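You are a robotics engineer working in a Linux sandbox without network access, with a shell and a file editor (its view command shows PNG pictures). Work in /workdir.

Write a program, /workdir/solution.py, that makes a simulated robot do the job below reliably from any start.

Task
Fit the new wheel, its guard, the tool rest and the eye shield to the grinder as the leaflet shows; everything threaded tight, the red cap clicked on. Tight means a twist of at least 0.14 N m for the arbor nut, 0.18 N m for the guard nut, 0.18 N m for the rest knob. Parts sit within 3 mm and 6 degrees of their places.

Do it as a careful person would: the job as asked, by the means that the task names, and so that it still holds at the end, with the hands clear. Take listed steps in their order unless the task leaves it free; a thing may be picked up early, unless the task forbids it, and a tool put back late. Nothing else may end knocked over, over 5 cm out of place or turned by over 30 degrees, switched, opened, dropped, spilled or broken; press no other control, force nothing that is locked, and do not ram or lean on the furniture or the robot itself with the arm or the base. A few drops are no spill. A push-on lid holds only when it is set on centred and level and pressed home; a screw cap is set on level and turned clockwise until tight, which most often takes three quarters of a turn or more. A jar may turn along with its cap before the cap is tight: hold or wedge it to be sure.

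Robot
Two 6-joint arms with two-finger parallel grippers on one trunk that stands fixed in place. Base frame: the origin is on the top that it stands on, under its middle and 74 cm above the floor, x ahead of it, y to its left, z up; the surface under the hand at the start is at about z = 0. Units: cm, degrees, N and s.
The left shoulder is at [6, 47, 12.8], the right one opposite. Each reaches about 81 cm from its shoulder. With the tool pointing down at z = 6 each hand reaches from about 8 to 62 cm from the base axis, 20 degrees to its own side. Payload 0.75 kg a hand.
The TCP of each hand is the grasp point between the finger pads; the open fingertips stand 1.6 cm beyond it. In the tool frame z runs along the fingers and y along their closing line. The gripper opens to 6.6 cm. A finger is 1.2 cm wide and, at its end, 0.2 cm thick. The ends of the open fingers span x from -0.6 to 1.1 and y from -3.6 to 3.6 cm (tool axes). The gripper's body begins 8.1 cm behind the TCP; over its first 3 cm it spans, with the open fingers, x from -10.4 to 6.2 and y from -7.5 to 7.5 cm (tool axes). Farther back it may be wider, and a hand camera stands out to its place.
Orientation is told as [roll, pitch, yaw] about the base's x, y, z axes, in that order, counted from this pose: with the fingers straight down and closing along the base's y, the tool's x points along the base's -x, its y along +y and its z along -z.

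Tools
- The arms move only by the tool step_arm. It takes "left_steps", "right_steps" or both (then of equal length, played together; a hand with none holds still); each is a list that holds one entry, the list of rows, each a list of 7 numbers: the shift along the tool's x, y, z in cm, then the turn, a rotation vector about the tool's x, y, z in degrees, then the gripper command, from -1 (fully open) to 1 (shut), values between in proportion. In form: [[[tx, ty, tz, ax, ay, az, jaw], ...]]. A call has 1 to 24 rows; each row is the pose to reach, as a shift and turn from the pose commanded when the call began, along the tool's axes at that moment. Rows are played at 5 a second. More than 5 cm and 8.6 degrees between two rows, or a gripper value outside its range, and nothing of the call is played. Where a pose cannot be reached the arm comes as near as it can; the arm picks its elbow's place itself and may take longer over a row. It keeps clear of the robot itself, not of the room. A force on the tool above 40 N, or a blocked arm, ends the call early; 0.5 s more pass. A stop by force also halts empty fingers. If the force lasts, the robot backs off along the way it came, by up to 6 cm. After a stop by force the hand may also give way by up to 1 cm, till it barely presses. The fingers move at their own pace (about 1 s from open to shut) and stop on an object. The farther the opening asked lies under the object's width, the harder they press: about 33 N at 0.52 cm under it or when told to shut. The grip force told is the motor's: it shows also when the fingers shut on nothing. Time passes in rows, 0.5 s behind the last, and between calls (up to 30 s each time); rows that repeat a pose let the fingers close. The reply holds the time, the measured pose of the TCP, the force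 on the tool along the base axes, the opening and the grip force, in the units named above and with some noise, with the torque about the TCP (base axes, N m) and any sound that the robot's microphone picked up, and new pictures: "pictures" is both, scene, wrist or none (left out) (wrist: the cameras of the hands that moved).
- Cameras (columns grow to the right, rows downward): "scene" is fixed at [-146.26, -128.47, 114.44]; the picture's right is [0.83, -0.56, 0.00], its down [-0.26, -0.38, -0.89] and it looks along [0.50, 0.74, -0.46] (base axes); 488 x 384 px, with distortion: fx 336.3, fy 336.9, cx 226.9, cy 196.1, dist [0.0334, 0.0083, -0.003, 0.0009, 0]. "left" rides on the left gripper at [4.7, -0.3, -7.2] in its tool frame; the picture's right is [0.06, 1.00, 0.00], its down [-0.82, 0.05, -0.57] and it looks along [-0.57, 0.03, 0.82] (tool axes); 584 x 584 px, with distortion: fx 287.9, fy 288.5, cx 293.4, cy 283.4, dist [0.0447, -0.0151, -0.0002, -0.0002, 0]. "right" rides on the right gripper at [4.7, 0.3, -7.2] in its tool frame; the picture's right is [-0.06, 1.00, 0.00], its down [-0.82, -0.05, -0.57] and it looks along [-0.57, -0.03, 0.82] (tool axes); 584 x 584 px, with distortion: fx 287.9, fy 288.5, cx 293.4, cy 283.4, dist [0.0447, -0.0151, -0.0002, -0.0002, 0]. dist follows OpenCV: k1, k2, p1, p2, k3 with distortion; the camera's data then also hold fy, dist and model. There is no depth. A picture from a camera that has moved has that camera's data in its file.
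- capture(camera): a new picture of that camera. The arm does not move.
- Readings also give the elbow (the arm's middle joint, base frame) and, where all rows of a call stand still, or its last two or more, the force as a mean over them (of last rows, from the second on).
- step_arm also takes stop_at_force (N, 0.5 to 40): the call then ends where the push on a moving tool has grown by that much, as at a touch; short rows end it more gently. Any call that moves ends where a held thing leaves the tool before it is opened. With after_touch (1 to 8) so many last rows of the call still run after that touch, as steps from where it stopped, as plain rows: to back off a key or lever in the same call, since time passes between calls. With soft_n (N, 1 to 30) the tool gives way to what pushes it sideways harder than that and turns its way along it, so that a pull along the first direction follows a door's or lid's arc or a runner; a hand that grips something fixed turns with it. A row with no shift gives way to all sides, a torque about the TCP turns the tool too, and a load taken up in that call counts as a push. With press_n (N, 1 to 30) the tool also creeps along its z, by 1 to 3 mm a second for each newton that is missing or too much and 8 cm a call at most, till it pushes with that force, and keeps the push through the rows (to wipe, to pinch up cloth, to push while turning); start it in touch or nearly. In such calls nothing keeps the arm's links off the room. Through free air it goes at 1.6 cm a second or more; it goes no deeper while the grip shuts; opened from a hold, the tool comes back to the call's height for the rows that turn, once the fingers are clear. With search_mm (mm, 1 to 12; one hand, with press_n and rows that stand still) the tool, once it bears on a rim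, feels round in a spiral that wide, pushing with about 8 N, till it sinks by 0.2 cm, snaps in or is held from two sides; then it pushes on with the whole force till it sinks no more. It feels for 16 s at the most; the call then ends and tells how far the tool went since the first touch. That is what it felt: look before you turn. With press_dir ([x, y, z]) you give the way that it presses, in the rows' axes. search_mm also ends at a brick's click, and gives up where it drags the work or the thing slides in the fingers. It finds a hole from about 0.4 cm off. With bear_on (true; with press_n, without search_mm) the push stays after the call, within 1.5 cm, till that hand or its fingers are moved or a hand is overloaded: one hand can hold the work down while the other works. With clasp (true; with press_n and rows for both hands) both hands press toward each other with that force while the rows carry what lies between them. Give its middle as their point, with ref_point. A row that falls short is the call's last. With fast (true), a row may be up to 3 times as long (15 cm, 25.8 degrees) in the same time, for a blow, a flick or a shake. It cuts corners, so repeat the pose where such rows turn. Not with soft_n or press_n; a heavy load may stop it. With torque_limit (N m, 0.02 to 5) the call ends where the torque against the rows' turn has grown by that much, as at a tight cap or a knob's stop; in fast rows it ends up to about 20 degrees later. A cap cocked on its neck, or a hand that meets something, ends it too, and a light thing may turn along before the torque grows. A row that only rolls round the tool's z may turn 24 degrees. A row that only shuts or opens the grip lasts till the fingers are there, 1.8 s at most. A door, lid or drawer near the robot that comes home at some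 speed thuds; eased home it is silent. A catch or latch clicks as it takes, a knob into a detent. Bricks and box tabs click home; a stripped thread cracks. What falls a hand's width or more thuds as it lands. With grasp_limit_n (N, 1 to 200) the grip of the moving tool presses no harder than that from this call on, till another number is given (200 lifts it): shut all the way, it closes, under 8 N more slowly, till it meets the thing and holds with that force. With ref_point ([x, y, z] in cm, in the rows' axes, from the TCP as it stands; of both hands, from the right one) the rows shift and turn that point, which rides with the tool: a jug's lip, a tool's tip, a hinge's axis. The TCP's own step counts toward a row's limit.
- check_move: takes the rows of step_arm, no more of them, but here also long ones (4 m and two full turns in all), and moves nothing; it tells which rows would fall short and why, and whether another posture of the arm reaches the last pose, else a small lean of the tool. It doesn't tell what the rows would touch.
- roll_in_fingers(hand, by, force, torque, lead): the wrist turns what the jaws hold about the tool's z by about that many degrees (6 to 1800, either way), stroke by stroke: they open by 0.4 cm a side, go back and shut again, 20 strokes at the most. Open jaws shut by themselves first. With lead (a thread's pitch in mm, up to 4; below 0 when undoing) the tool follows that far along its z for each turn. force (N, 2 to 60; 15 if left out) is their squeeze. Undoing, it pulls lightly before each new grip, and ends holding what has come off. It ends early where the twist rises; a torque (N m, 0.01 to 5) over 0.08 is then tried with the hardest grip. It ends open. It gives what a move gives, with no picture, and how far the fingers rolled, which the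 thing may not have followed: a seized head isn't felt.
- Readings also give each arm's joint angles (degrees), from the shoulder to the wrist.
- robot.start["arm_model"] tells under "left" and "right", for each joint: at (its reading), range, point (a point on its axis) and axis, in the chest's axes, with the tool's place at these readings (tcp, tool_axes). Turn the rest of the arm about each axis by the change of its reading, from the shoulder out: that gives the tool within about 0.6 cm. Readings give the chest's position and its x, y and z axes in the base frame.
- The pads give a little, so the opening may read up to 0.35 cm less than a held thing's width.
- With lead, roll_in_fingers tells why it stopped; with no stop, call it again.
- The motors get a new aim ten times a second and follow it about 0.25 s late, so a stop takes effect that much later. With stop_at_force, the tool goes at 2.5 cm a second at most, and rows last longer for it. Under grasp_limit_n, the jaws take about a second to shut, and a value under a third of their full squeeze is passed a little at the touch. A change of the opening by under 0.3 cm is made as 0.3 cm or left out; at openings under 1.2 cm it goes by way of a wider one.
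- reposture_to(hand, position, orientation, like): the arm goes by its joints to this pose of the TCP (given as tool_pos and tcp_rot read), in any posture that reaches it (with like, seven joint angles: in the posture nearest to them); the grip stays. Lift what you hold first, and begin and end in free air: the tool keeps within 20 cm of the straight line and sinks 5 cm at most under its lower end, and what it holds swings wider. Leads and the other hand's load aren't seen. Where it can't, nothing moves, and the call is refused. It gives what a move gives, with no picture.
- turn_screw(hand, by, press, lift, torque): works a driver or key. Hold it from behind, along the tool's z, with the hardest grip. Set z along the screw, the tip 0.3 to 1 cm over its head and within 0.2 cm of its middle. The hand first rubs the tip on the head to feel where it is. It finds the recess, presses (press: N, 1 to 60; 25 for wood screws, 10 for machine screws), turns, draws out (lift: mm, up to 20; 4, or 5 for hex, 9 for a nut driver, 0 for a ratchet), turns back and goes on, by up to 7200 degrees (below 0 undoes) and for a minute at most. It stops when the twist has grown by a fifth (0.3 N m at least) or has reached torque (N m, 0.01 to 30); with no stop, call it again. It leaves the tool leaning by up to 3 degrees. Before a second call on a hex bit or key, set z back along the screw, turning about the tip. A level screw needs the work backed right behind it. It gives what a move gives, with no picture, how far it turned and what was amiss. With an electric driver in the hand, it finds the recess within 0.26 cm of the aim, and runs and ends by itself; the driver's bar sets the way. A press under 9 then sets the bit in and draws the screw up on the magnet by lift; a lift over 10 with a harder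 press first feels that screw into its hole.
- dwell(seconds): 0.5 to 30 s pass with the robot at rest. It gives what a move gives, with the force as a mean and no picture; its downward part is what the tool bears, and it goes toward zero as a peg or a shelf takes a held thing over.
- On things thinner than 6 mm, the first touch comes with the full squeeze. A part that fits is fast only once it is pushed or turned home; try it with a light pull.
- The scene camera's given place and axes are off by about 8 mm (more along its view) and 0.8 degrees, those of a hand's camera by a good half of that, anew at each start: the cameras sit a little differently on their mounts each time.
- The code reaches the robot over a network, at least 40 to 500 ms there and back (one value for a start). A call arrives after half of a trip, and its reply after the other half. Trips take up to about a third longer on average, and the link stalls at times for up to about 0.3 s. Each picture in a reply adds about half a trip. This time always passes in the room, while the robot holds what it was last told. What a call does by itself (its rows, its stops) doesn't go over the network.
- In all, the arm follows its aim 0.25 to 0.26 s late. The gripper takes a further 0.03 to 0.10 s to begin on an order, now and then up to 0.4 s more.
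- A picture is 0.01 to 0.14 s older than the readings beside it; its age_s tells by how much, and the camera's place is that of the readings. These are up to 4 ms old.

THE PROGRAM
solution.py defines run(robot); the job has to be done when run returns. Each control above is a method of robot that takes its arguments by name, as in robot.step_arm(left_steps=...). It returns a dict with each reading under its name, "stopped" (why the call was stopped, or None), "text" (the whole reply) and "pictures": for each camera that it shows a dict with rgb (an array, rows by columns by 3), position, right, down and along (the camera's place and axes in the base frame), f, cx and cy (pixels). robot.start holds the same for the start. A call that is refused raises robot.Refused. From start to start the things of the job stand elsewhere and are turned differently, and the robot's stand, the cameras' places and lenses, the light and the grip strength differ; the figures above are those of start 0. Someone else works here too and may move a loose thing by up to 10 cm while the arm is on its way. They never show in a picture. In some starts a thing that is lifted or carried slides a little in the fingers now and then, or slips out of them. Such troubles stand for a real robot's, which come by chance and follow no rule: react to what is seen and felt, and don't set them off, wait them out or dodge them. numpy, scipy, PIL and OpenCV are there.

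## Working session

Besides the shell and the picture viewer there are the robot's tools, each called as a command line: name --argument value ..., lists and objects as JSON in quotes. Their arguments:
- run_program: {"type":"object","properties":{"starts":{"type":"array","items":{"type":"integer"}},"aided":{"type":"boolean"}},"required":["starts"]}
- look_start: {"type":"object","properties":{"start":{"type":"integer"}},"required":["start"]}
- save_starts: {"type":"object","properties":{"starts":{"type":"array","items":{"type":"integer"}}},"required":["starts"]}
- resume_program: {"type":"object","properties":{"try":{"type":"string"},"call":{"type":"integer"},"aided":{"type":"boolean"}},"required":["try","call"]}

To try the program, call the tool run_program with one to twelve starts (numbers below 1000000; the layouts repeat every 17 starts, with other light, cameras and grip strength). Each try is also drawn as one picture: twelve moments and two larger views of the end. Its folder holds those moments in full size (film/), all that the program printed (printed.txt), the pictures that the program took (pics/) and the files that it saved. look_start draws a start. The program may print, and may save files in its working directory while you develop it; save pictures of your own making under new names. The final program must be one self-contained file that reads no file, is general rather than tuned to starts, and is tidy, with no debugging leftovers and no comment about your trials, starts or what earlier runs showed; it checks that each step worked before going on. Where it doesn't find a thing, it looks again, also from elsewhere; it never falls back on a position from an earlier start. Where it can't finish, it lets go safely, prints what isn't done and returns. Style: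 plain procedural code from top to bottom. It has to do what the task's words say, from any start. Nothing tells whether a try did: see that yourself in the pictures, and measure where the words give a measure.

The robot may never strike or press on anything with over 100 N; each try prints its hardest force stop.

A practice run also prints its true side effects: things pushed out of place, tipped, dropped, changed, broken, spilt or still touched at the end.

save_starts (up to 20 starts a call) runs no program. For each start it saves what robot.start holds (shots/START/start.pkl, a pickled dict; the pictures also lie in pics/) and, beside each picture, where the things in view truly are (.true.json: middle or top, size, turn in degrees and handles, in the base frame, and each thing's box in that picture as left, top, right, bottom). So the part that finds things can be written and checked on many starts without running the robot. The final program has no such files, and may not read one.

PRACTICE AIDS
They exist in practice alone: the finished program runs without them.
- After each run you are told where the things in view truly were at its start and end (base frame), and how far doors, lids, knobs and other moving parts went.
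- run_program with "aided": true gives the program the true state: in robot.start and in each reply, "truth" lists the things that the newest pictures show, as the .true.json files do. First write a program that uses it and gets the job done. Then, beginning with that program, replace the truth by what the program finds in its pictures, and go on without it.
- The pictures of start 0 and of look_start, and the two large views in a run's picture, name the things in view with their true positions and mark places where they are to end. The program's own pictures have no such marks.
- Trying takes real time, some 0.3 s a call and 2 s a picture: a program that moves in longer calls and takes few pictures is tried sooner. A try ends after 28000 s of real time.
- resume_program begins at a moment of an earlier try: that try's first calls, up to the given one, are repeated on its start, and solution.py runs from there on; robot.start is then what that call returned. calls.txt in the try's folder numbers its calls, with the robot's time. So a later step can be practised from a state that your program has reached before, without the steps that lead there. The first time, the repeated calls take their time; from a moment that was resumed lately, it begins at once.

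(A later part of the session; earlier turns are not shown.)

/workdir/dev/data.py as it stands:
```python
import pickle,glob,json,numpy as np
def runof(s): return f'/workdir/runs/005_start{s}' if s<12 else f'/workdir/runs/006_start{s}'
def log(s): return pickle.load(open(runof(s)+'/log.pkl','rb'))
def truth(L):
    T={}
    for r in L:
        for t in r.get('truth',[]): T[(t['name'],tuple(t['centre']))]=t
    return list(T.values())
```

View /tmp/m1.png

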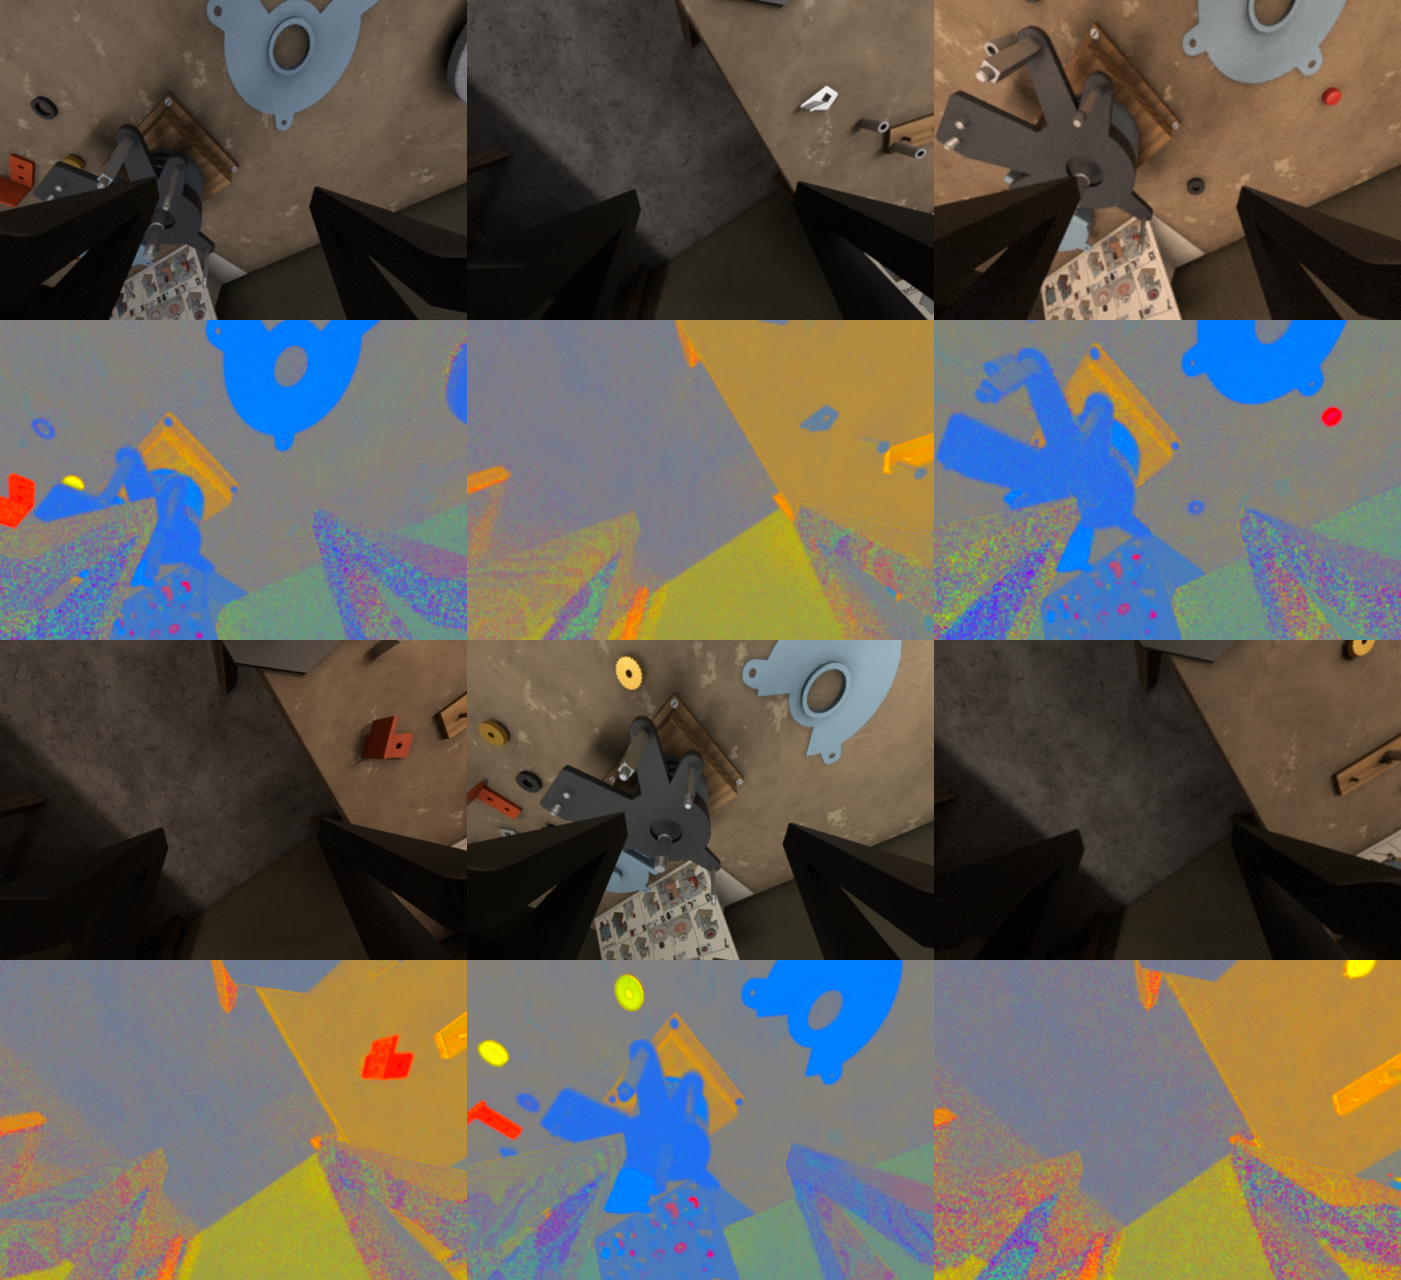

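```bash
cd /workdir && ls -la . src dev && cat src/s1_kin.py src/s3_cam.py
```

```text
.:
total 44
drwxr-xr-x  8 agent agent 4096 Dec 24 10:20 .
drwxr-xr-x 22 root  root  4096 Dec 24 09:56 ..
drwxr-xr-x  2 agent agent 4096 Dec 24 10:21 dev
drwxr-xr-x  2 agent agent 4096 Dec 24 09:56 pics
drwxr-xr-x 24 agent agent 4096 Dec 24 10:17 runs
drwxr-xr-x 19 agent agent 4096 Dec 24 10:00 shots
-rw-r--r--  1 agent agent 6340 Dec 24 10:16 solution.py
drwxr-xr-x  2 agent agent 4096 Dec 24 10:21 src
drwxr-xr-x  3 agent agent 4096 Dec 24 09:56 start0

dev:
total 112
drwxr-xr-x 2 agent agent  4096 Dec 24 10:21 .
drwxr-xr-x 8 agent agent  4096 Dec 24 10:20 ..
-rw-r--r-- 1 agent agent  1370 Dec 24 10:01 base0.py
-rw-r--r-- 1 agent agent  1341 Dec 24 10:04 camu.py
-rw-r--r-- 1 agent agent   332 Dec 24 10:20 data.py
-rw-r--r-- 1 agent agent   702 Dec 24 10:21 load.py
-rw-r--r-- 1 agent agent  1376 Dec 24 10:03 mont.py
-rw-r--r-- 1 agent agent  5674 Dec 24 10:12 sfm.py
-rw-r--r-- 1 agent agent 58979 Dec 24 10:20 truth.pkl
-rw-r--r-- 1 agent agent  4206 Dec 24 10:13 x_base.py
-rw-r--r-- 1 agent agent  5688 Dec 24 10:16 x_survey.py

src:
total 20
drwxr-xr-x 2 agent agent 4096 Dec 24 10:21 .
drwxr-xr-x 8 agent agent 4096 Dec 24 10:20 ..
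-rw-r--r-- 1 agent agent 5907 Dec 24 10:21 s1_kin.py
-rw-r--r-- 1 agent agent 2767 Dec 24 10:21 s3_cam.py
"""Fits wheel, guard, tool rest and eye shield to a bench grinder with two arms.

The arms first look the bench over and calibrate themselves on what they see. Then each part of
the leaflet is found, picked up, measured in the fingers, set on its pin and checked in place.
Lengths are in cm, angles in degrees. A pose is a pair (position, rotation matrix) in the base frame.
"""
import math
import re

import cv2
import numpy as np
from scipy.spatial.transform import Rotation

cv2.setNumThreads(1)

# ----------------------------------------------------------------------------- geometry of the arms

HANDS = ('left', 'right')
SHOULDER = {'left': np.array([6., 47., 12.81]), 'right': np.array([6., -47., 12.81])}
ELBOW_OFFSET, UPPER_ARM, FOREARM, HAND_LENGTH = 5.955, 30., 30., 19.98
JOINT_MIN = np.array([-175., -104., 2., -175., -105., -175.])
JOINT_MAX = np.array([175., 70., 178., 175., 126., 175.])
TOOL_DOWN = np.diag([-1., 1., -1.])
WRIST_TO_TOOL = np.array([[0., 0., 1.], [0., 1., 0.], [-1., 0., 0.]])
UP = np.array([0., 0., 1.])
OPEN = 6.6

# Joint offsets (6), shift (3) and turn (3) of the camera on its mount, per arm; found anew in each run.
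calibration = {hand: np.zeros(12) for hand in HANDS}


def rot_x(angle):
    c, s = math.cos(math.radians(angle)), math.sin(math.radians(angle))
    return np.array([[1., 0., 0.], [0., c, -s], [0., s, c]])


def rot_y(angle):
    c, s = math.cos(math.radians(angle)), math.sin(math.radians(angle))
    return np.array([[c, 0., s], [0., 1., 0.], [-s, 0., c]])


def rot_z(angle):
    c, s = math.cos(math.radians(angle)), math.sin(math.radians(angle))
    return np.array([[c, -s, 0.], [s, c, 0.], [0., 0., 1.]])


def rot_vec(vector):
    return cv2.Rodrigues(np.radians(np.asarray(vector, float)))[0]


def vec_of(rotation):
    return Rotation.from_matrix(rotation).as_rotvec(degrees=True)


def wrap(angle):
    return (angle + 180.) % 360. - 180.


def heading(vector):
    return math.degrees(math.atan2(vector[1], vector[0]))


def norm(vector):
    return float(np.linalg.norm(vector))


def compose(a, b):
    return a[0] + a[1] @ b[0], a[1] @ b[1]


def invert(a):
    return -a[1].T @ a[0], a[1].T


def shifted(pose, by):
    return pose[0] + np.asarray(by, float), pose[1]


def upright(x, y, z=0., yaw=0.):
    return np.array([x, y, z], float), rot_z(yaw)


def yaw_of(pose):
    return heading(pose[1][:, 0])


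def lean_of(pose):
    return math.degrees(math.acos(min(1., pose[1][2, 2])))


def tool_axes(azimuth, tilt):
    """Fingers closing level, leaning from straight down by tilt toward the azimuth."""
    return rot_z(azimuth) @ rot_y(-tilt) @ TOOL_DOWN


def arm_points(hand, q):
    """Elbow, wrist and tool pose for the six joint angles."""
    waist = rot_z(q[0])
    elbow = SHOULDER[hand] + waist @ rot_y(q[1]) @ (ELBOW_OFFSET, 0., UPPER_ARM)
    forearm = waist @ rot_y(q[1] + q[2] - 90.)
    wrist = elbow + FOREARM * forearm[:, 0]
    axes = forearm @ rot_x(q[3]) @ rot_y(q[4]) @ rot_x(q[5]) @ WRIST_TO_TOOL
    return elbow, wrist, (wrist + HAND_LENGTH * axes[:, 2], axes)


def forward(hand, q):
    return arm_points(hand, q)[2]


def inverse(hand, pose):
    """Joint angles for a tool pose, elbow up and wrist unflipped; None if it is too far."""
    wrist = pose[0] - HAND_LENGTH * pose[1][:, 2] - SHOULDER[hand]
    upper = math.hypot(ELBOW_OFFSET, UPPER_ARM)
    cosine = (wrist @ wrist - upper ** 2 - FOREARM ** 2) / (2 * upper * FOREARM)
    if abs(cosine) > 1:
        return None
    bend, offset = math.acos(cosine), math.atan2(ELBOW_OFFSET, UPPER_ARM)
    q1 = heading(wrist)
    q2 = math.degrees(math.atan2(math.hypot(wrist[0], wrist[1]), wrist[2]) - offset
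                      - math.atan2(FOREARM * math.sin(bend), upper + FOREARM * cosine))
    q3 = math.degrees(bend + offset)
    w = (rot_z(q1) @ rot_y(q2 + q3 - 90.)).T @ pose[1] @ WRIST_TO_TOOL.T
    return np.array([q1, q2, q3, math.degrees(math.atan2(w[1, 0], -w[2, 0])),
                     math.degrees(math.acos(max(-1., min(1., w[0, 0])))), math.degrees(math.atan2(w[0, 1], w[0, 2]))])


def jacobian(hand, q):
    """Tool shift (cm) and turn (degrees), in base axes, for a degree of each joint."""
    elbow, wrist, (tcp, axes) = arm_points(hand, q)
    across = rot_z(q[0])[:, 1]
    forearm = rot_z(q[0]) @ rot_y(q[1] + q[2] - 90.) @ rot_x(q[3])
    turn = np.array([UP, across, across, forearm[:, 0], forearm[:, 1], axes[:, 2]])
    lever = tcp - np.array([SHOULDER[hand], SHOULDER[hand], elbow, wrist, wrist, wrist])
    return np.vstack([np.radians(np.cross(turn, lever)).T, turn.T])


def pose_error(goal, pose):
    return np.r_[goal[0] - pose[0], vec_of(goal[1] @ pose[1].T)]


def read_joints(reply, hand):
    """The motors' angles, sharpened with the finer reading of the tool's position."""
    q = np.array(reply[hand + '_joint angles'], float)[[0, 1, 3, 4, 5, 6]]
    if hand == 'left':
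        q = q * (-1, 1, 1, -1, 1, -1)
    roll, pitch, yaw = reply[hand + '_tcp_rot']
    told = np.array(reply[hand + '_tool_pos'], float), rot_z(yaw) @ rot_y(pitch) @ rot_x(roll) @ TOOL_DOWN
    weight = 1 / np.array([.012, .012, .012, .06, .06, .06])
    system = np.vstack([jacobian(hand, q) * weight[:, None], np.eye(6) / .035])
    return q + np.linalg.lstsq(system, np.r_[pose_error(told, forward(hand, q)) * weight, np.zeros(6)], rcond=None)[0]


def camera_mount(hand, errors):
    """Pose of a hand's camera in its tool frame."""
    side = 1. if hand == 'right' else -1.
    axes = rot_z(3.43 * side) @ rot_y(-35.11) @ rot_z(90.)
    return np.array([4.73, .29 * side, -7.17]) + errors[6:9], axes @ rot_vec(errors[9:12])


def true_tool(hand, q, errors=None):
    return forward(hand, q + (calibration[hand] if errors is None else errors)[:6])


def true_camera(hand, q, errors=None):
    errors = calibration[hand] if errors is None else errors
    return compose(true_tool(hand, q, errors), camera_mount(hand, errors))


# ----------------------------------------------------------------------------- pictures

def make_view(reply, hand, picture):
    """A hand camera's picture with its lens, the arm's state and the camera's true pose."""
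    q = read_joints(reply, hand)
    view = {'hand': hand, 'q': q, 'opening': float(reply[hand + '_gripper_width']), 'rgb': np.asarray(picture['rgb'], np.uint8),
            'focal': np.array([picture['f'], picture.get('fy', picture['f'])], float),
            'centre': np.array([picture['cx'], picture['cy']], float),
            'dist': np.array(picture.get('dist', np.zeros(5)), float)}
    pose_view(view)
    return view


def pose_view(view):
    view['tool'] = true_tool(view['hand'], view['q'])
    view['pose'] = true_camera(view['hand'], view['q'])


def to_pixels(view, local):
    """Pixels of points given in the camera's frame; points behind it land far outside the picture."""
    depth = np.maximum(local[..., 2], .3)
    x, y = np.clip(local[..., 0] / depth, -1.6, 1.6), np.clip(local[..., 1] / depth, -1.6, 1.6)
    k1, k2, p1, p2, k3 = view['dist']
    r2 = np.minimum(x * x + y * y, 2.3)
    gain = 1 + r2 * (k1 + r2 * (k2 + r2 * k3))
    pixels = np.stack([x * gain + 2 * p1 * x * y + p2 * (r2 + 2 * x * x), y * gain + p1 * (r2 + 2 * y * y) + 2 * p2 * x * y], -1)
    return np.where(local[..., 2:] > .3, pixels * view['focal'] + view['centre'], -999.)


def project(view, points):
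    return to_pixels(view, (np.asarray(points, float) - view['pose'][0]) @ view['pose'][1])


def local_rays(view, pixels):
    lens = np.array([[view['focal'][0], 0, view['centre'][0]], [0, view['focal'][1], view['centre'][1]], [0, 0, 1.]])
    flat = cv2.undistortPoints(np.asarray(pixels, float).reshape(-1, 1, 2), lens, view['dist']).reshape(-1, 2)
    return np.c_[flat, np.ones(len(flat))]


def hit_level(camera, rays, height):
    """Where rays of a camera, given in its own frame, meet a level plane."""
    rays = rays @ camera[1].T
    return camera[0] + rays * ((height - camera[0][2]) / np.minimum(rays[:, 2], -1e-3))[:, None]


def in_picture(view, pixels, margin=4):
    rows, columns = view['rgb'].shape[:2]
    return ((pixels[..., 0] > margin) & (pixels[..., 0] < columns - 1 - margin)
            & (pixels[..., 1] > margin) & (pixels[..., 1] < rows - 1 - margin))


def sample(image, pixels, mode=cv2.INTER_LINEAR):
    """Values of an image at a two-dimensional array of pixels."""
    return cv2.remap(image, np.ascontiguousarray(pixels, np.float32), None, mode, borderMode=cv2.BORDER_CONSTANT)


def level_grid(low, high, step, height):
    x, y = np.meshgrid(np.arange(low[0], high[0], step, dtype=np.float32), np.arange(low[1], high[1], step, dtype=np.float32))
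    return np.dstack([x, y, np.full_like(x, height)])
```

```bash
cd /workdir && cat dev/x_base.py dev/x_survey.py dev/load.py dev/mont.py dev/sfm.py
```

```text
import numpy as np, pickle, time, math
from scipy.spatial.transform import Rotation as Rot
np.set_printoptions(precision=2,suppress=True,linewidth=200)
R0=np.diag([-1.,1.,-1.])
def rx(a): c,s=math.cos(math.radians(a)),math.sin(math.radians(a)); return np.array([[1,0,0],[0,c,-s],[0,s,c]])
def ry(a): c,s=math.cos(math.radians(a)),math.sin(math.radians(a)); return np.array([[c,0,s],[0,1,0],[-s,0,c]])
def rz(a): c,s=math.cos(math.radians(a)),math.sin(math.radians(a)); return np.array([[c,-s,0],[s,c,0],[0,0,1]])
def rpy(r,p,y): return rz(y)@ry(p)@rx(r)@R0
def ori(az,tilt): return rz(az)@ry(-tilt)@R0
SH={'left':np.array([6,47,12.8]),'right':np.array([6,-47,12.8])}
M=np.array([[0,0,1.],[0,1,0],[-1,0,0]])
LO=np.array([-175,-104,2,-175,-105,-175.]); HI=np.array([175,70,178,175,126,175.])
def fk(h,q):
    R1=rz(q[0]); e=SH[h]+R1@ry(q[1])@[5.955,0,30]; R3=R1@ry(q[1]+q[2]-90); w=e+R3@[30,0,0]
    R=R3@rx(q[3])@ry(q[4])@rx(q[5])@M
    return w+20*R[:,2],R
def ik(h,p,R):
    w=p-20*R[:,2]-SH[h]; q1=math.degrees(math.atan2(w[1],w[0])); r=math.hypot(w[0],w[1]); d=np.linalg.norm(w); a=math.hypot(5.955,30)
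    c=(d*d-a*a-900)/(60*a)
    if c>1: return None
    bend=math.acos(c); off=math.degrees(math.atan2(5.955,30))
    q2=math.degrees(math.atan2(r,w[2])-math.atan2(30*math.sin(bend),a+30*c))-off; q3=math.degrees(bend)+off
    W=(rz(q1)@ry(q2+q3-90)).T@R@M.T
    q5=math.degrees(math.acos(np.clip(W[0,0],-1,1))); q4=math.degrees(math.atan2(W[1,0],-W[2,0])); q6=math.degrees(math.atan2(W[0,1],W[0,2]))
    return np.array([q1,q2,q3,q4,q5,q6])
def qread(r,h):
    q=np.array(r[h+'_joint angles'])[[0,1,3,4,5,6]]
    return q*[-1,1,1,-1,1,-1] if h=='left' else q
S={'last':None,'jaw':{'left':-1.,'right':-1.},'log':[],'cmd':{}}
def pose(h):
    r=S['last']; return np.array(r[h+'_tool_pos'],float), rpy(*r[h+'_tcp_rot'])
def keep(r,tag=None):
    S['last']={**(S['last'] or {}),**r}; r['cmd']=dict(S['cmd']); r['tag']=tag; r['jaw']=dict(S['jaw']); S['log'].append(r); return r
def begin(robot):
    keep(robot.start)
    for h in SH: S['cmd'][h]=pose(h)
def send(robot,h,poses,tag=None,**kw):
    p0,Ra=S['cmd'][h]
    rows=[[*map(float,Ra.T@(p-p0)),*map(float,Rot.from_matrix(Ra.T@R).as_rotvec(degrees=True)),float(S['jaw'][h])] for p,R in poses]
    kw={k:v for k,v in kw.items() if v is not None}
    r=robot.step_arm(**{h+'_steps':[rows]},**kw); S['cmd'][h]=poses[-1]
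    keep(r,tag)
    odd=[k+': '+str(r[k]) for k in r if not k.startswith(('left_','right_','chest')) and 'joints allow' not in k and k not in('stopped','text','time','truth','pictures','cmd','tag','jaw')]
    qc=ik(h,*poses[-1])
    if S.get("v",1): print(len(S["log"])-1,tag,h,'cmd',poses[-1][0],'err',pose(h)[0]-poses[-1][0],'dq',qread(r,h)-qc if qc is not None else None,'F',r[h+'_wrist_force'],'w',r[h+'_gripper_width'],r['stopped'],odd,'t',r['time'])
    return r
def move(robot,h,p,R,jaw=None,step=3.0,astep=7.0,hold=1,pictures=None,tag=None,**kw):
    if jaw is not None: S['jaw'][h]=jaw
    p=np.array(p,float); p0,Ra=S['cmd'][h]
    q=ik(h,p,R)
    if q is None or (q<LO+2).any() or (q>HI-2).any(): print('UNREACHABLE',h,p,q); return None
    w=Rot.from_matrix(Ra.T@R).as_rotvec(degrees=True)
    n=max(1,int(np.ceil(max(np.linalg.norm(p-p0)/step,np.linalg.norm(w)/astep))))
    ps=[(p0+(p-p0)*(i+1)/n,Ra@Rot.from_rotvec(w*(i+1)/n,degrees=True).as_matrix()) for i in range(n)]+[(p,R)]*hold
    while len(ps)>24: send(robot,h,ps[:20],**kw); ps=ps[20:]
    return send(robot,h,ps,tag,pictures=pictures,**kw)
def movej(robot,h,q,hold=1,pictures=None,tag=None,**kw):
    q0=ik(h,*S['cmd'][h]); q=np.array(q,float); n=1
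    while True:
        ps=[fk(h,q0+(q-q0)*i/n) for i in range(n+1)]
        if max(max(np.linalg.norm(a[0]-b[0])/4.0,np.degrees(Rot.from_matrix(a[1].T@b[1]).magnitude())/8) for a,b in zip(ps,ps[1:]))<=1: break
        n+=1
    ps=ps[1:]+[ps[-1]]*hold
    while len(ps)>24: send(robot,h,ps[:20],**kw); ps=ps[20:]
    return send(robot,h,ps,tag,pictures=pictures,**kw)
def goj(robot,h,p,R,**kw):
    q=ik(h,np.array(p,float),R)
    if q is None or (q<LO+2).any() or (q>HI-2).any(): print('UNREACHABLE',h,p,q); return None
    return movej(robot,h,q,**kw)
def save(): pickle.dump(S['log'],open('log.pkl','wb'))
import numpy as np, pickle, time, math
from scipy.spatial.transform import Rotation as Rot
np.set_printoptions(precision=2,suppress=True,linewidth=200)
R0=np.diag([-1.,1.,-1.])
def rx(a): c,s=math.cos(math.radians(a)),math.sin(math.radians(a)); return np.array([[1,0,0],[0,c,-s],[0,s,c]])
def ry(a): c,s=math.cos(math.radians(a)),math.sin(math.radians(a)); return np.array([[c,0,s],[0,1,0],[-s,0,c]])
def rz(a): c,s=math.cos(math.radians(a)),math.sin(math.radians(a)); return np.array([[c,-s,0],[s,c,0],[0,0,1]])
def rpy(r,p,y): return rz(y)@ry(p)@rx(r)@R0
def ori(az,tilt): return rz(az)@ry(-tilt)@R0
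SH={'left':np.array([6,47,12.8]),'right':np.array([6,-47,12.8])}
M=np.array([[0,0,1.],[0,1,0],[-1,0,0]])
LO=np.array([-175,-104,2,-175,-105,-175.]); HI=np.array([175,70,178,175,126,175.])
def fk(h,q):
    R1=rz(q[0]); e=SH[h]+R1@ry(q[1])@[5.955,0,30]; R3=R1@ry(q[1]+q[2]-90); w=e+R3@[30,0,0]
    R=R3@rx(q[3])@ry(q[4])@rx(q[5])@M
    return w+20*R[:,2],R
def ik(h,p,R):
    w=p-20*R[:,2]-SH[h]; q1=math.degrees(math.atan2(w[1],w[0])); r=math.hypot(w[0],w[1]); d=np.linalg.norm(w); a=math.hypot(5.955,30)
    c=(d*d-a*a-900)/(60*a)
    if c>1: return None
    bend=math.acos(c); off=math.degrees(math.atan2(5.955,30))
    q2=math.degrees(math.atan2(r,w[2])-math.atan2(30*math.sin(bend),a+30*c))-off; q3=math.degrees(bend)+off
    W=(rz(q1)@ry(q2+q3-90)).T@R@M.T
    q5=math.degrees(math.acos(np.clip(W[0,0],-1,1))); q4=math.degrees(math.atan2(W[1,0],-W[2,0])); q6=math.degrees(math.atan2(W[0,1],W[0,2]))
    return np.array([q1,q2,q3,q4,q5,q6])
def qread(r,h):
    q=np.array(r[h+'_joint angles'])[[0,1,3,4,5,6]]
    return q*[-1,1,1,-1,1,-1] if h=='left' else q
S={'last':None,'jaw':{'left':-1.,'right':-1.},'log':[],'cmd':{}}
def pose(h):
    r=S['last']; return np.array(r[h+'_tool_pos'],float), rpy(*r[h+'_tcp_rot'])
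def keep(r,tag=None):
    S['last']={**(S['last'] or {}),**r}; r['cmd']=dict(S['cmd']); r['tag']=tag; r['jaw']=dict(S['jaw']); S['log'].append(r); return r
def begin(robot):
    keep(robot.start)
    for h in SH: S['cmd'][h]=pose(h)
def send(robot,h,poses,tag=None,**kw):
    p0,Ra=S['cmd'][h]
    rows=[[*map(float,Ra.T@(p-p0)),*map(float,Rot.from_matrix(Ra.T@R).as_rotvec(degrees=True)),float(S['jaw'][h])] for p,R in poses]
    kw={k:v for k,v in kw.items() if v is not None}
    r=robot.step_arm(**{h+'_steps':[rows]},**kw); S['cmd'][h]=poses[-1]
    keep(r,tag)
    odd=[k+': '+str(r[k]) for k in r if not k.startswith(('left_','right_','chest')) and 'joints allow' not in k and k not in('stopped','text','time','truth','pictures','cmd','tag','jaw')]
    qc=ik(h,*poses[-1])
    if S.get("v",1): print(len(S["log"])-1,tag,h,'cmd',poses[-1][0],'err',pose(h)[0]-poses[-1][0],'dq',qread(r,h)-qc if qc is not None else None,'F',r[h+'_wrist_force'],'w',r[h+'_gripper_width'],r['stopped'],odd,'t',r['time'])
    return r
def move(robot,h,p,R,jaw=None,step=3.0,astep=7.0,hold=1,pictures=None,tag=None,**kw):
    if jaw is not None: S['jaw'][h]=jaw
    p=np.array(p,float); p0,Ra=S['cmd'][h]
    q=ik(h,p,R)
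    if q is None or (q<LO+2).any() or (q>HI-2).any(): print('UNREACHABLE',h,p,q); return None
    w=Rot.from_matrix(Ra.T@R).as_rotvec(degrees=True)
    n=max(1,int(np.ceil(max(np.linalg.norm(p-p0)/step,np.linalg.norm(w)/astep))))
    ps=[(p0+(p-p0)*(i+1)/n,Ra@Rot.from_rotvec(w*(i+1)/n,degrees=True).as_matrix()) for i in range(n)]+[(p,R)]*hold
    while len(ps)>24: send(robot,h,ps[:20],**kw); ps=ps[20:]
    return send(robot,h,ps,tag,pictures=pictures,**kw)
def movej(robot,h,q,hold=1,pictures=None,tag=None,**kw):
    q0=ik(h,*S['cmd'][h]); q=np.array(q,float); n=1
    while True:
        ps=[fk(h,q0+(q-q0)*i/n) for i in range(n+1)]
        if max(max(np.linalg.norm(a[0]-b[0])/4.0,np.degrees(Rot.from_matrix(a[1].T@b[1]).magnitude())/8) for a,b in zip(ps,ps[1:]))<=1: break
        n+=1
    ps=ps[1:]+[ps[-1]]*hold
    while len(ps)>24: send(robot,h,ps[:20],**kw); ps=ps[20:]
    return send(robot,h,ps,tag,pictures=pictures,**kw)
def goj(robot,h,p,R,**kw):
    q=ik(h,np.array(p,float),R)
    if q is None or (q<LO+2).any() or (q>HI-2).any(): print('UNREACHABLE',h,p,q); return None
    return movej(robot,h,q,**kw)
def save(): pickle.dump(S['log'],open('log.pkl','wb'))
SURVEY=[((30,47,31),0,0,-1),((20,66,28),35,-5,-1),((42,58,29),20,5,-1),((42,36,29),-10,0,-1),((44,22,27),-80,20,-1),((35,14,27),-45,15,-1),((30,18,28),10,10,1),((18,14,28),-70,5,-1),((14,22,28),0,0,-1),((18,26,28),-130,5,-1),((30,34,29),-75,10,1),((30,36,29),55,10,0)]
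def both(robot,T,jaw,pictures):
    P={}
    n=1
    while True:
        ok=True
        for h in SH:
            q0=ik(h,*S['cmd'][h]); q=ik(h,*T[h]); ps=[fk(h,q0+(q-q0)*i/n) for i in range(n+1)]; P[h]=ps[1:]+ps[-1:]
            ok&=max(max(np.linalg.norm(a[0]-b[0])/4.0,np.degrees(Rot.from_matrix(a[1].T@b[1]).magnitude())/8) for a,b in zip(ps,ps[1:]))<=1
        if ok: break
        n+=1
    for k in range(0,n+1,24):
        kw={}
        for h in SH:
            p0,Ra=S['cmd'][h]; S['jaw'][h]=jaw[h]
            kw[h+'_steps']=[[[*map(float,Ra.T@(p-p0)),*map(float,Rot.from_matrix(Ra.T@R).as_rotvec(degrees=True)),float(jaw[h])] for p,R in P[h][k:k+24]]]; S['cmd'][h]=P[h][k:k+24][-1]
        if k+24>n: kw['pictures']=pictures
        r=keep(robot.step_arm(**kw),'survey')
        odd=[k+': '+str(r[k]) for k in r if 'reach' in k or 'short' in k]
        if odd or r['stopped']: print(len(S['log']),odd,r['stopped'])
def run(robot):
    begin(robot); S['v']=0; n=len(SURVEY)
    for i in range(n):
        T={};J={}
        for h,s,k in (('left',1,(i+4)%n),('right',-1,(i+10)%n)):
            p,az,tilt,J[h]=SURVEY[k]; T[h]=(np.array(p)*[1,s,1.],ori(az*s,tilt))
        both(robot,T,J,'wrist')
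    save()
import sys,glob,pickle,time
sys.path.insert(0,'/workdir/dev')
for _f in sorted(glob.glob('/workdir/src/s*.py')): exec(compile(open(_f).read(),_f,'exec'))
np.set_printoptions(precision=2,suppress=True,linewidth=200)
from data import log as loadlog, runof
from mont import mont
TRUTH=pickle.load(open('/workdir/dev/truth.pkl','rb'))
def views_of(L,tags=None):
    V=[]; last=None
    for i,r in enumerate(L):
        if 'left_joint angles' in r: last=r
        for h in HANDS:
            if h in r['pictures'] and (tags is None or r['tag'] in tags):
                v=make_view(last,h,r['pictures'][h]); v['tag']=r['tag']; v['i']=i; V.append(v)
    return V
def bgr(v): return v['rgb'][...,::-1].copy()
import cv2,sys,numpy as np
def mont(files,out,cols=3,rot=False,scale=1.0,gamma=1.0,crop=None):
    ims=[]
    for f in files:
        im=cv2.imread(f) if isinstance(f,str) else f.copy()
        if crop: im=im[crop[1]:crop[3],crop[0]:crop[2]]
        if rot: im=im[::-1,::-1].copy()
        if gamma!=1: im=(255*(im/255.)**gamma).astype(np.uint8)
        if scale!=1: im=cv2.resize(im,None,fx=scale,fy=scale,interpolation=cv2.INTER_CUBIC if scale>1 else cv2.INTER_AREA)
        im=np.ascontiguousarray(im)
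        if isinstance(f,str): cv2.putText(im,f.split('/')[-1][:-4],(3,14),0,0.45,(0,255,255),1)
        ims.append(im)
    H=max(i.shape[0] for i in ims); W=max(i.shape[1] for i in ims)
    ims=[cv2.copyMakeBorder(i,0,H-i.shape[0],0,W-i.shape[1],0) for i in ims]
    cols=min(cols,len(ims))
    while len(ims)%cols: ims.append(np.zeros_like(ims[0]))
    cv2.imwrite(out,np.vstack([np.hstack(ims[i:i+cols]) for i in range(0,len(ims),cols)]))
if __name__=='__main__':
    import argparse
    a=argparse.ArgumentParser(); a.add_argument('files',nargs='+'); a.add_argument('-o',default='/tmp/m.png'); a.add_argument('-c',type=int,default=3); a.add_argument('-r',action='store_true'); a.add_argument('-s',type=float,default=1); a.add_argument('-g',type=float,default=1); a.add_argument('--crop',type=int,nargs=4)
    a=a.parse_args(); mont(a.files,a.o,a.c,a.r,a.s,a.g,a.crop)
import sys; sys.path.insert(0,'/workdir/dev')
exec(open('/workdir/dev/x_base.py').read())
from camu import *
from scipy.optimize import least_squares
from scipy.sparse import lil_matrix
def load(run,h):
    L=pickle.load(open(f'/workdir/runs/{run}/log.pkl','rb')); V=[]
    for i,r in enumerate(L):
        if h in r['pictures']:
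            c=Cam(r['pictures'][h]); c.i=i; c.tag=r['tag']; c.r=r; c.q=qread(r,h); V.append(c)
    return V
def fmask(V):
    g=np.median([cv2.cvtColor(c.bgr,cv2.COLOR_BGR2GRAY) for c in V],axis=0); s=np.percentile([cv2.cvtColor(c.bgr,cv2.COLOR_BGR2GRAY) for c in V],85,axis=0)
    return cv2.erode((s>55).astype(np.uint8),np.ones((13,13),np.uint8))
def tracks(V):
    m=fmask(V); sift=cv2.SIFT_create(contrastThreshold=0.012)
    for c in V:
        g=cv2.GaussianBlur(cv2.cvtColor(c.bgr,cv2.COLOR_BGR2GRAY),(0,0),0.7); g=cv2.createCLAHE(2.0,(6,6)).apply(g)
        k,c.des=sift.detectAndCompute(g,m); c.uv=np.array([x.pt for x in k])-0.25; c.n=cv2.undistortPoints(c.uv.reshape(-1,1,2),c.K,c.d).reshape(-1,2)
    par={}
    def find(a):
        while par.setdefault(a,a)!=a: a=par[a]
        return a
    bf=cv2.BFMatcher()
    for i,a in enumerate(V):
        for j,b in enumerate(V[:i]):
            ms=[x for x,y in bf.knnMatch(a.des,b.des,k=2) if x.distance<.75*y.distance]
            if len(ms)<12: continue
            ia=np.array([x.queryIdx for x in ms]); ib=np.array([x.trainIdx for x in ms])
            va,vb=a.ray(a.uv[ia]),b.ray(b.uv[ib]); t=b.p-a.p
            if np.linalg.norm(t)>2:
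                n=np.cross(t,va); e=np.abs((n*vb).sum(1))/np.linalg.norm(n,axis=1); ok=e<.15; ia,ib=ia[ok],ib[ok]
            if len(ia)<12: continue
            E,inl=cv2.findEssentialMat(a.n[ia],b.n[ib],np.eye(3),cv2.RANSAC,.999,1/288)
            if inl is None or inl.sum()<12: continue
            for x,y in zip(ia[inl[:,0]>0],ib[inl[:,0]>0]): par[find((i,x))]=find((j,y))
    T={}
    for k in list(par): T.setdefault(find(k),[]).append(k)
    T=[t for t in T.values() if len(t)>=3 and len({i for i,_ in t})==len(t)]
    out=[]
    for t in T:
        X,e=tri([(V[i],V[i].uv[k]) for i,k in t])
        vs=np.array([V[i].ray(V[i].uv[k])[0] for i,k in t])
        if max(e)<35 and -6<X[2]<35 and (vs@vs.T).min()<.995 and all((X-V[i].p)@V[i].R[:,2]>5 for i,_ in t): out.append((X,t))
    return out
def ba(V,T,posefun,x0,prior,iters=25):
    ci=np.array([i for X,t in T for i,k in t]); pi=np.array([n for n,(X,t) in enumerate(T) for _ in t]); uv=np.array([V[i].n[k] for X,t in T for i,k in t]); X=np.array([x for x,t in T]); x=x0.copy()
    def res(x,X):
        P,R=posefun(x); c=np.einsum('ni,nij->nj',X[pi]-P[ci],R[ci]); return (c[:,:2]/c[:,2:]-uv)*288
    for it in range(iters):
        r=res(x,X); e=np.linalg.norm(r,axis=1); s=max(.7,20*.6**it); w=1/(1+(e/s)**2)/.4**2
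        Jx=np.stack([(res(x+1e-4*d,X)-r)/1e-4 for d in np.eye(len(x))],-1); JX=np.stack([(res(x,X+1e-4*d)-r)/1e-4 for d in np.eye(3)],-1)
        Jw=Jx*w[:,None,None]; A=Jw.reshape(-1,len(x)).T@Jx.reshape(-1,len(x))+np.diag(1/prior**2); b=np.einsum('nij,ni->j',Jw,r)+(x-x0)/prior**2
        C=np.zeros((len(X),3,3)); np.add.at(C,pi,np.einsum('n,nij,nik->njk',w,JX,JX)); C+=np.eye(3)*.05
        B=np.zeros((len(X),len(x),3)); np.add.at(B,pi,np.einsum('nij,nik->njk',Jw,JX)); g=np.zeros((len(X),3)); np.add.at(g,pi,np.einsum('n,nij,ni->nj',w,JX,r))
        Ci=np.linalg.inv(C); BC=B@Ci; Sx=A-np.einsum('nij,nkj->ik',BC,B,optimize=True); dx=-np.linalg.solve(Sx,b-np.einsum('nij,nj->i',BC,g))
        x+=dx; X=X-np.einsum('nij,nj->ni',Ci,g+np.einsum('nij,i->nj',B,dx))
    e=np.linalg.norm(res(x,X),axis=1)
    return x,X,e,ci,np.sqrt(np.diag(np.linalg.inv(Sx)))
def rv(w): return cv2.Rodrigues(np.radians(np.array(w,float)))[0]
def mount(h):
    s=1 if h=='right' else -1; r=np.array([-.0598*s,.9982,0]); a=np.array([-.5745,-.0342*s,.8179]); r/=np.linalg.norm(r); a-=r*(a@r); a/=np.linalg.norm(a)
    return np.array([4.7,.3*s,-7.15]),np.c_[r,np.cross(a,r),a]
if __name__=='__main__':
    run,h=sys.argv[1:3]; V=load(run,h); T=tracks(V); print(len(V),'views',len(T),'tracks')
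    mp,mR=mount(h); n=len(V)
    for c in V:
        Rt=c.R@mR.T; pt=c.p-Rt@mp
        c.q=c.q+least_squares(lambda d:np.r_[(fk(h,c.q+d)[0]-pt)/.02,Rot.from_matrix(fk(h,c.q+d)[1]@Rt.T).as_rotvec(degrees=True)/.02,d/.05],np.zeros(6)).x
    def grav(q):
        p,R=fk(h,q); u=rz(q[0])[:,0]; w=p-20*R[:,2]; e=SH[h]+rz(q[0])@ry(q[1])@[5.955,0,30]; g=w+8*R[:,2]
        R3=rz(q[0])@ry(q[1]+q[2]-90); t=np.cross(g-w,[0,0,-1.])
        return np.array([0,((g-SH[h])@u+.6*((w+e)/2-SH[h])@u+.8*(e-SH[h])@u*.5)/60,((g-e)@u+.6*((w-e)@u)/2)/40,t@R3[:,0]/8,t@(R3@rx(q[3]))[:,1]/8,0])
    G=np.array([grav(c.q) for c in V])
    def posefun(x):
        P=[];R=[];dR=mR@rv(x[9:12])
        for i,c in enumerate(V):
            p,Rt=fk(h,c.q+x[:6]+x[12:18]*G[i]+x[18+6*i:24+6*i]); P.append(p+Rt@(mp+x[6:9])); R.append(Rt@dR)
        return np.array(P),np.array(R)
    for free in (.001,.5):
        prior=np.r_[[.01,2,2,2,2,2],[.4]*3,[.5]*3,[1]*6,[free]*(6*n)]
        x,X,e,ci,sd=ba(V,T,posefun,np.zeros(len(prior)),prior,16)
        print('free',free,'med err',np.median(e),'inl',(e<1).mean(),'\noff',x[:6],sd[:6],'\nmount',x[6:12],sd[6:12],'\ncompl',x[12:18],sd[12:18])
    P,R=posefun(x)
    for i,c in enumerate(V):
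        if (ci==i).sum()>20: print(c.i,c.tag,(ci==i).sum(),c.q.round(),x[18+6*i:24+6*i],G[i,1:5])
    tb=X[np.abs(X[:,2])<2]; 
    f=least_squares(lambda a:tb@[a[0],a[1],-1]+a[2],[0,0,0],loss='cauchy',f_scale=.1).x; print('table',np.degrees(f[:2]),f@[40,-23,1])
    pickle.dump(([c.i for c in V],P,R,[(ci==i).sum() for i in range(n)],f),open(f'/workdir/runs/{run}/sfm_{h}.pkl','wb'))
```

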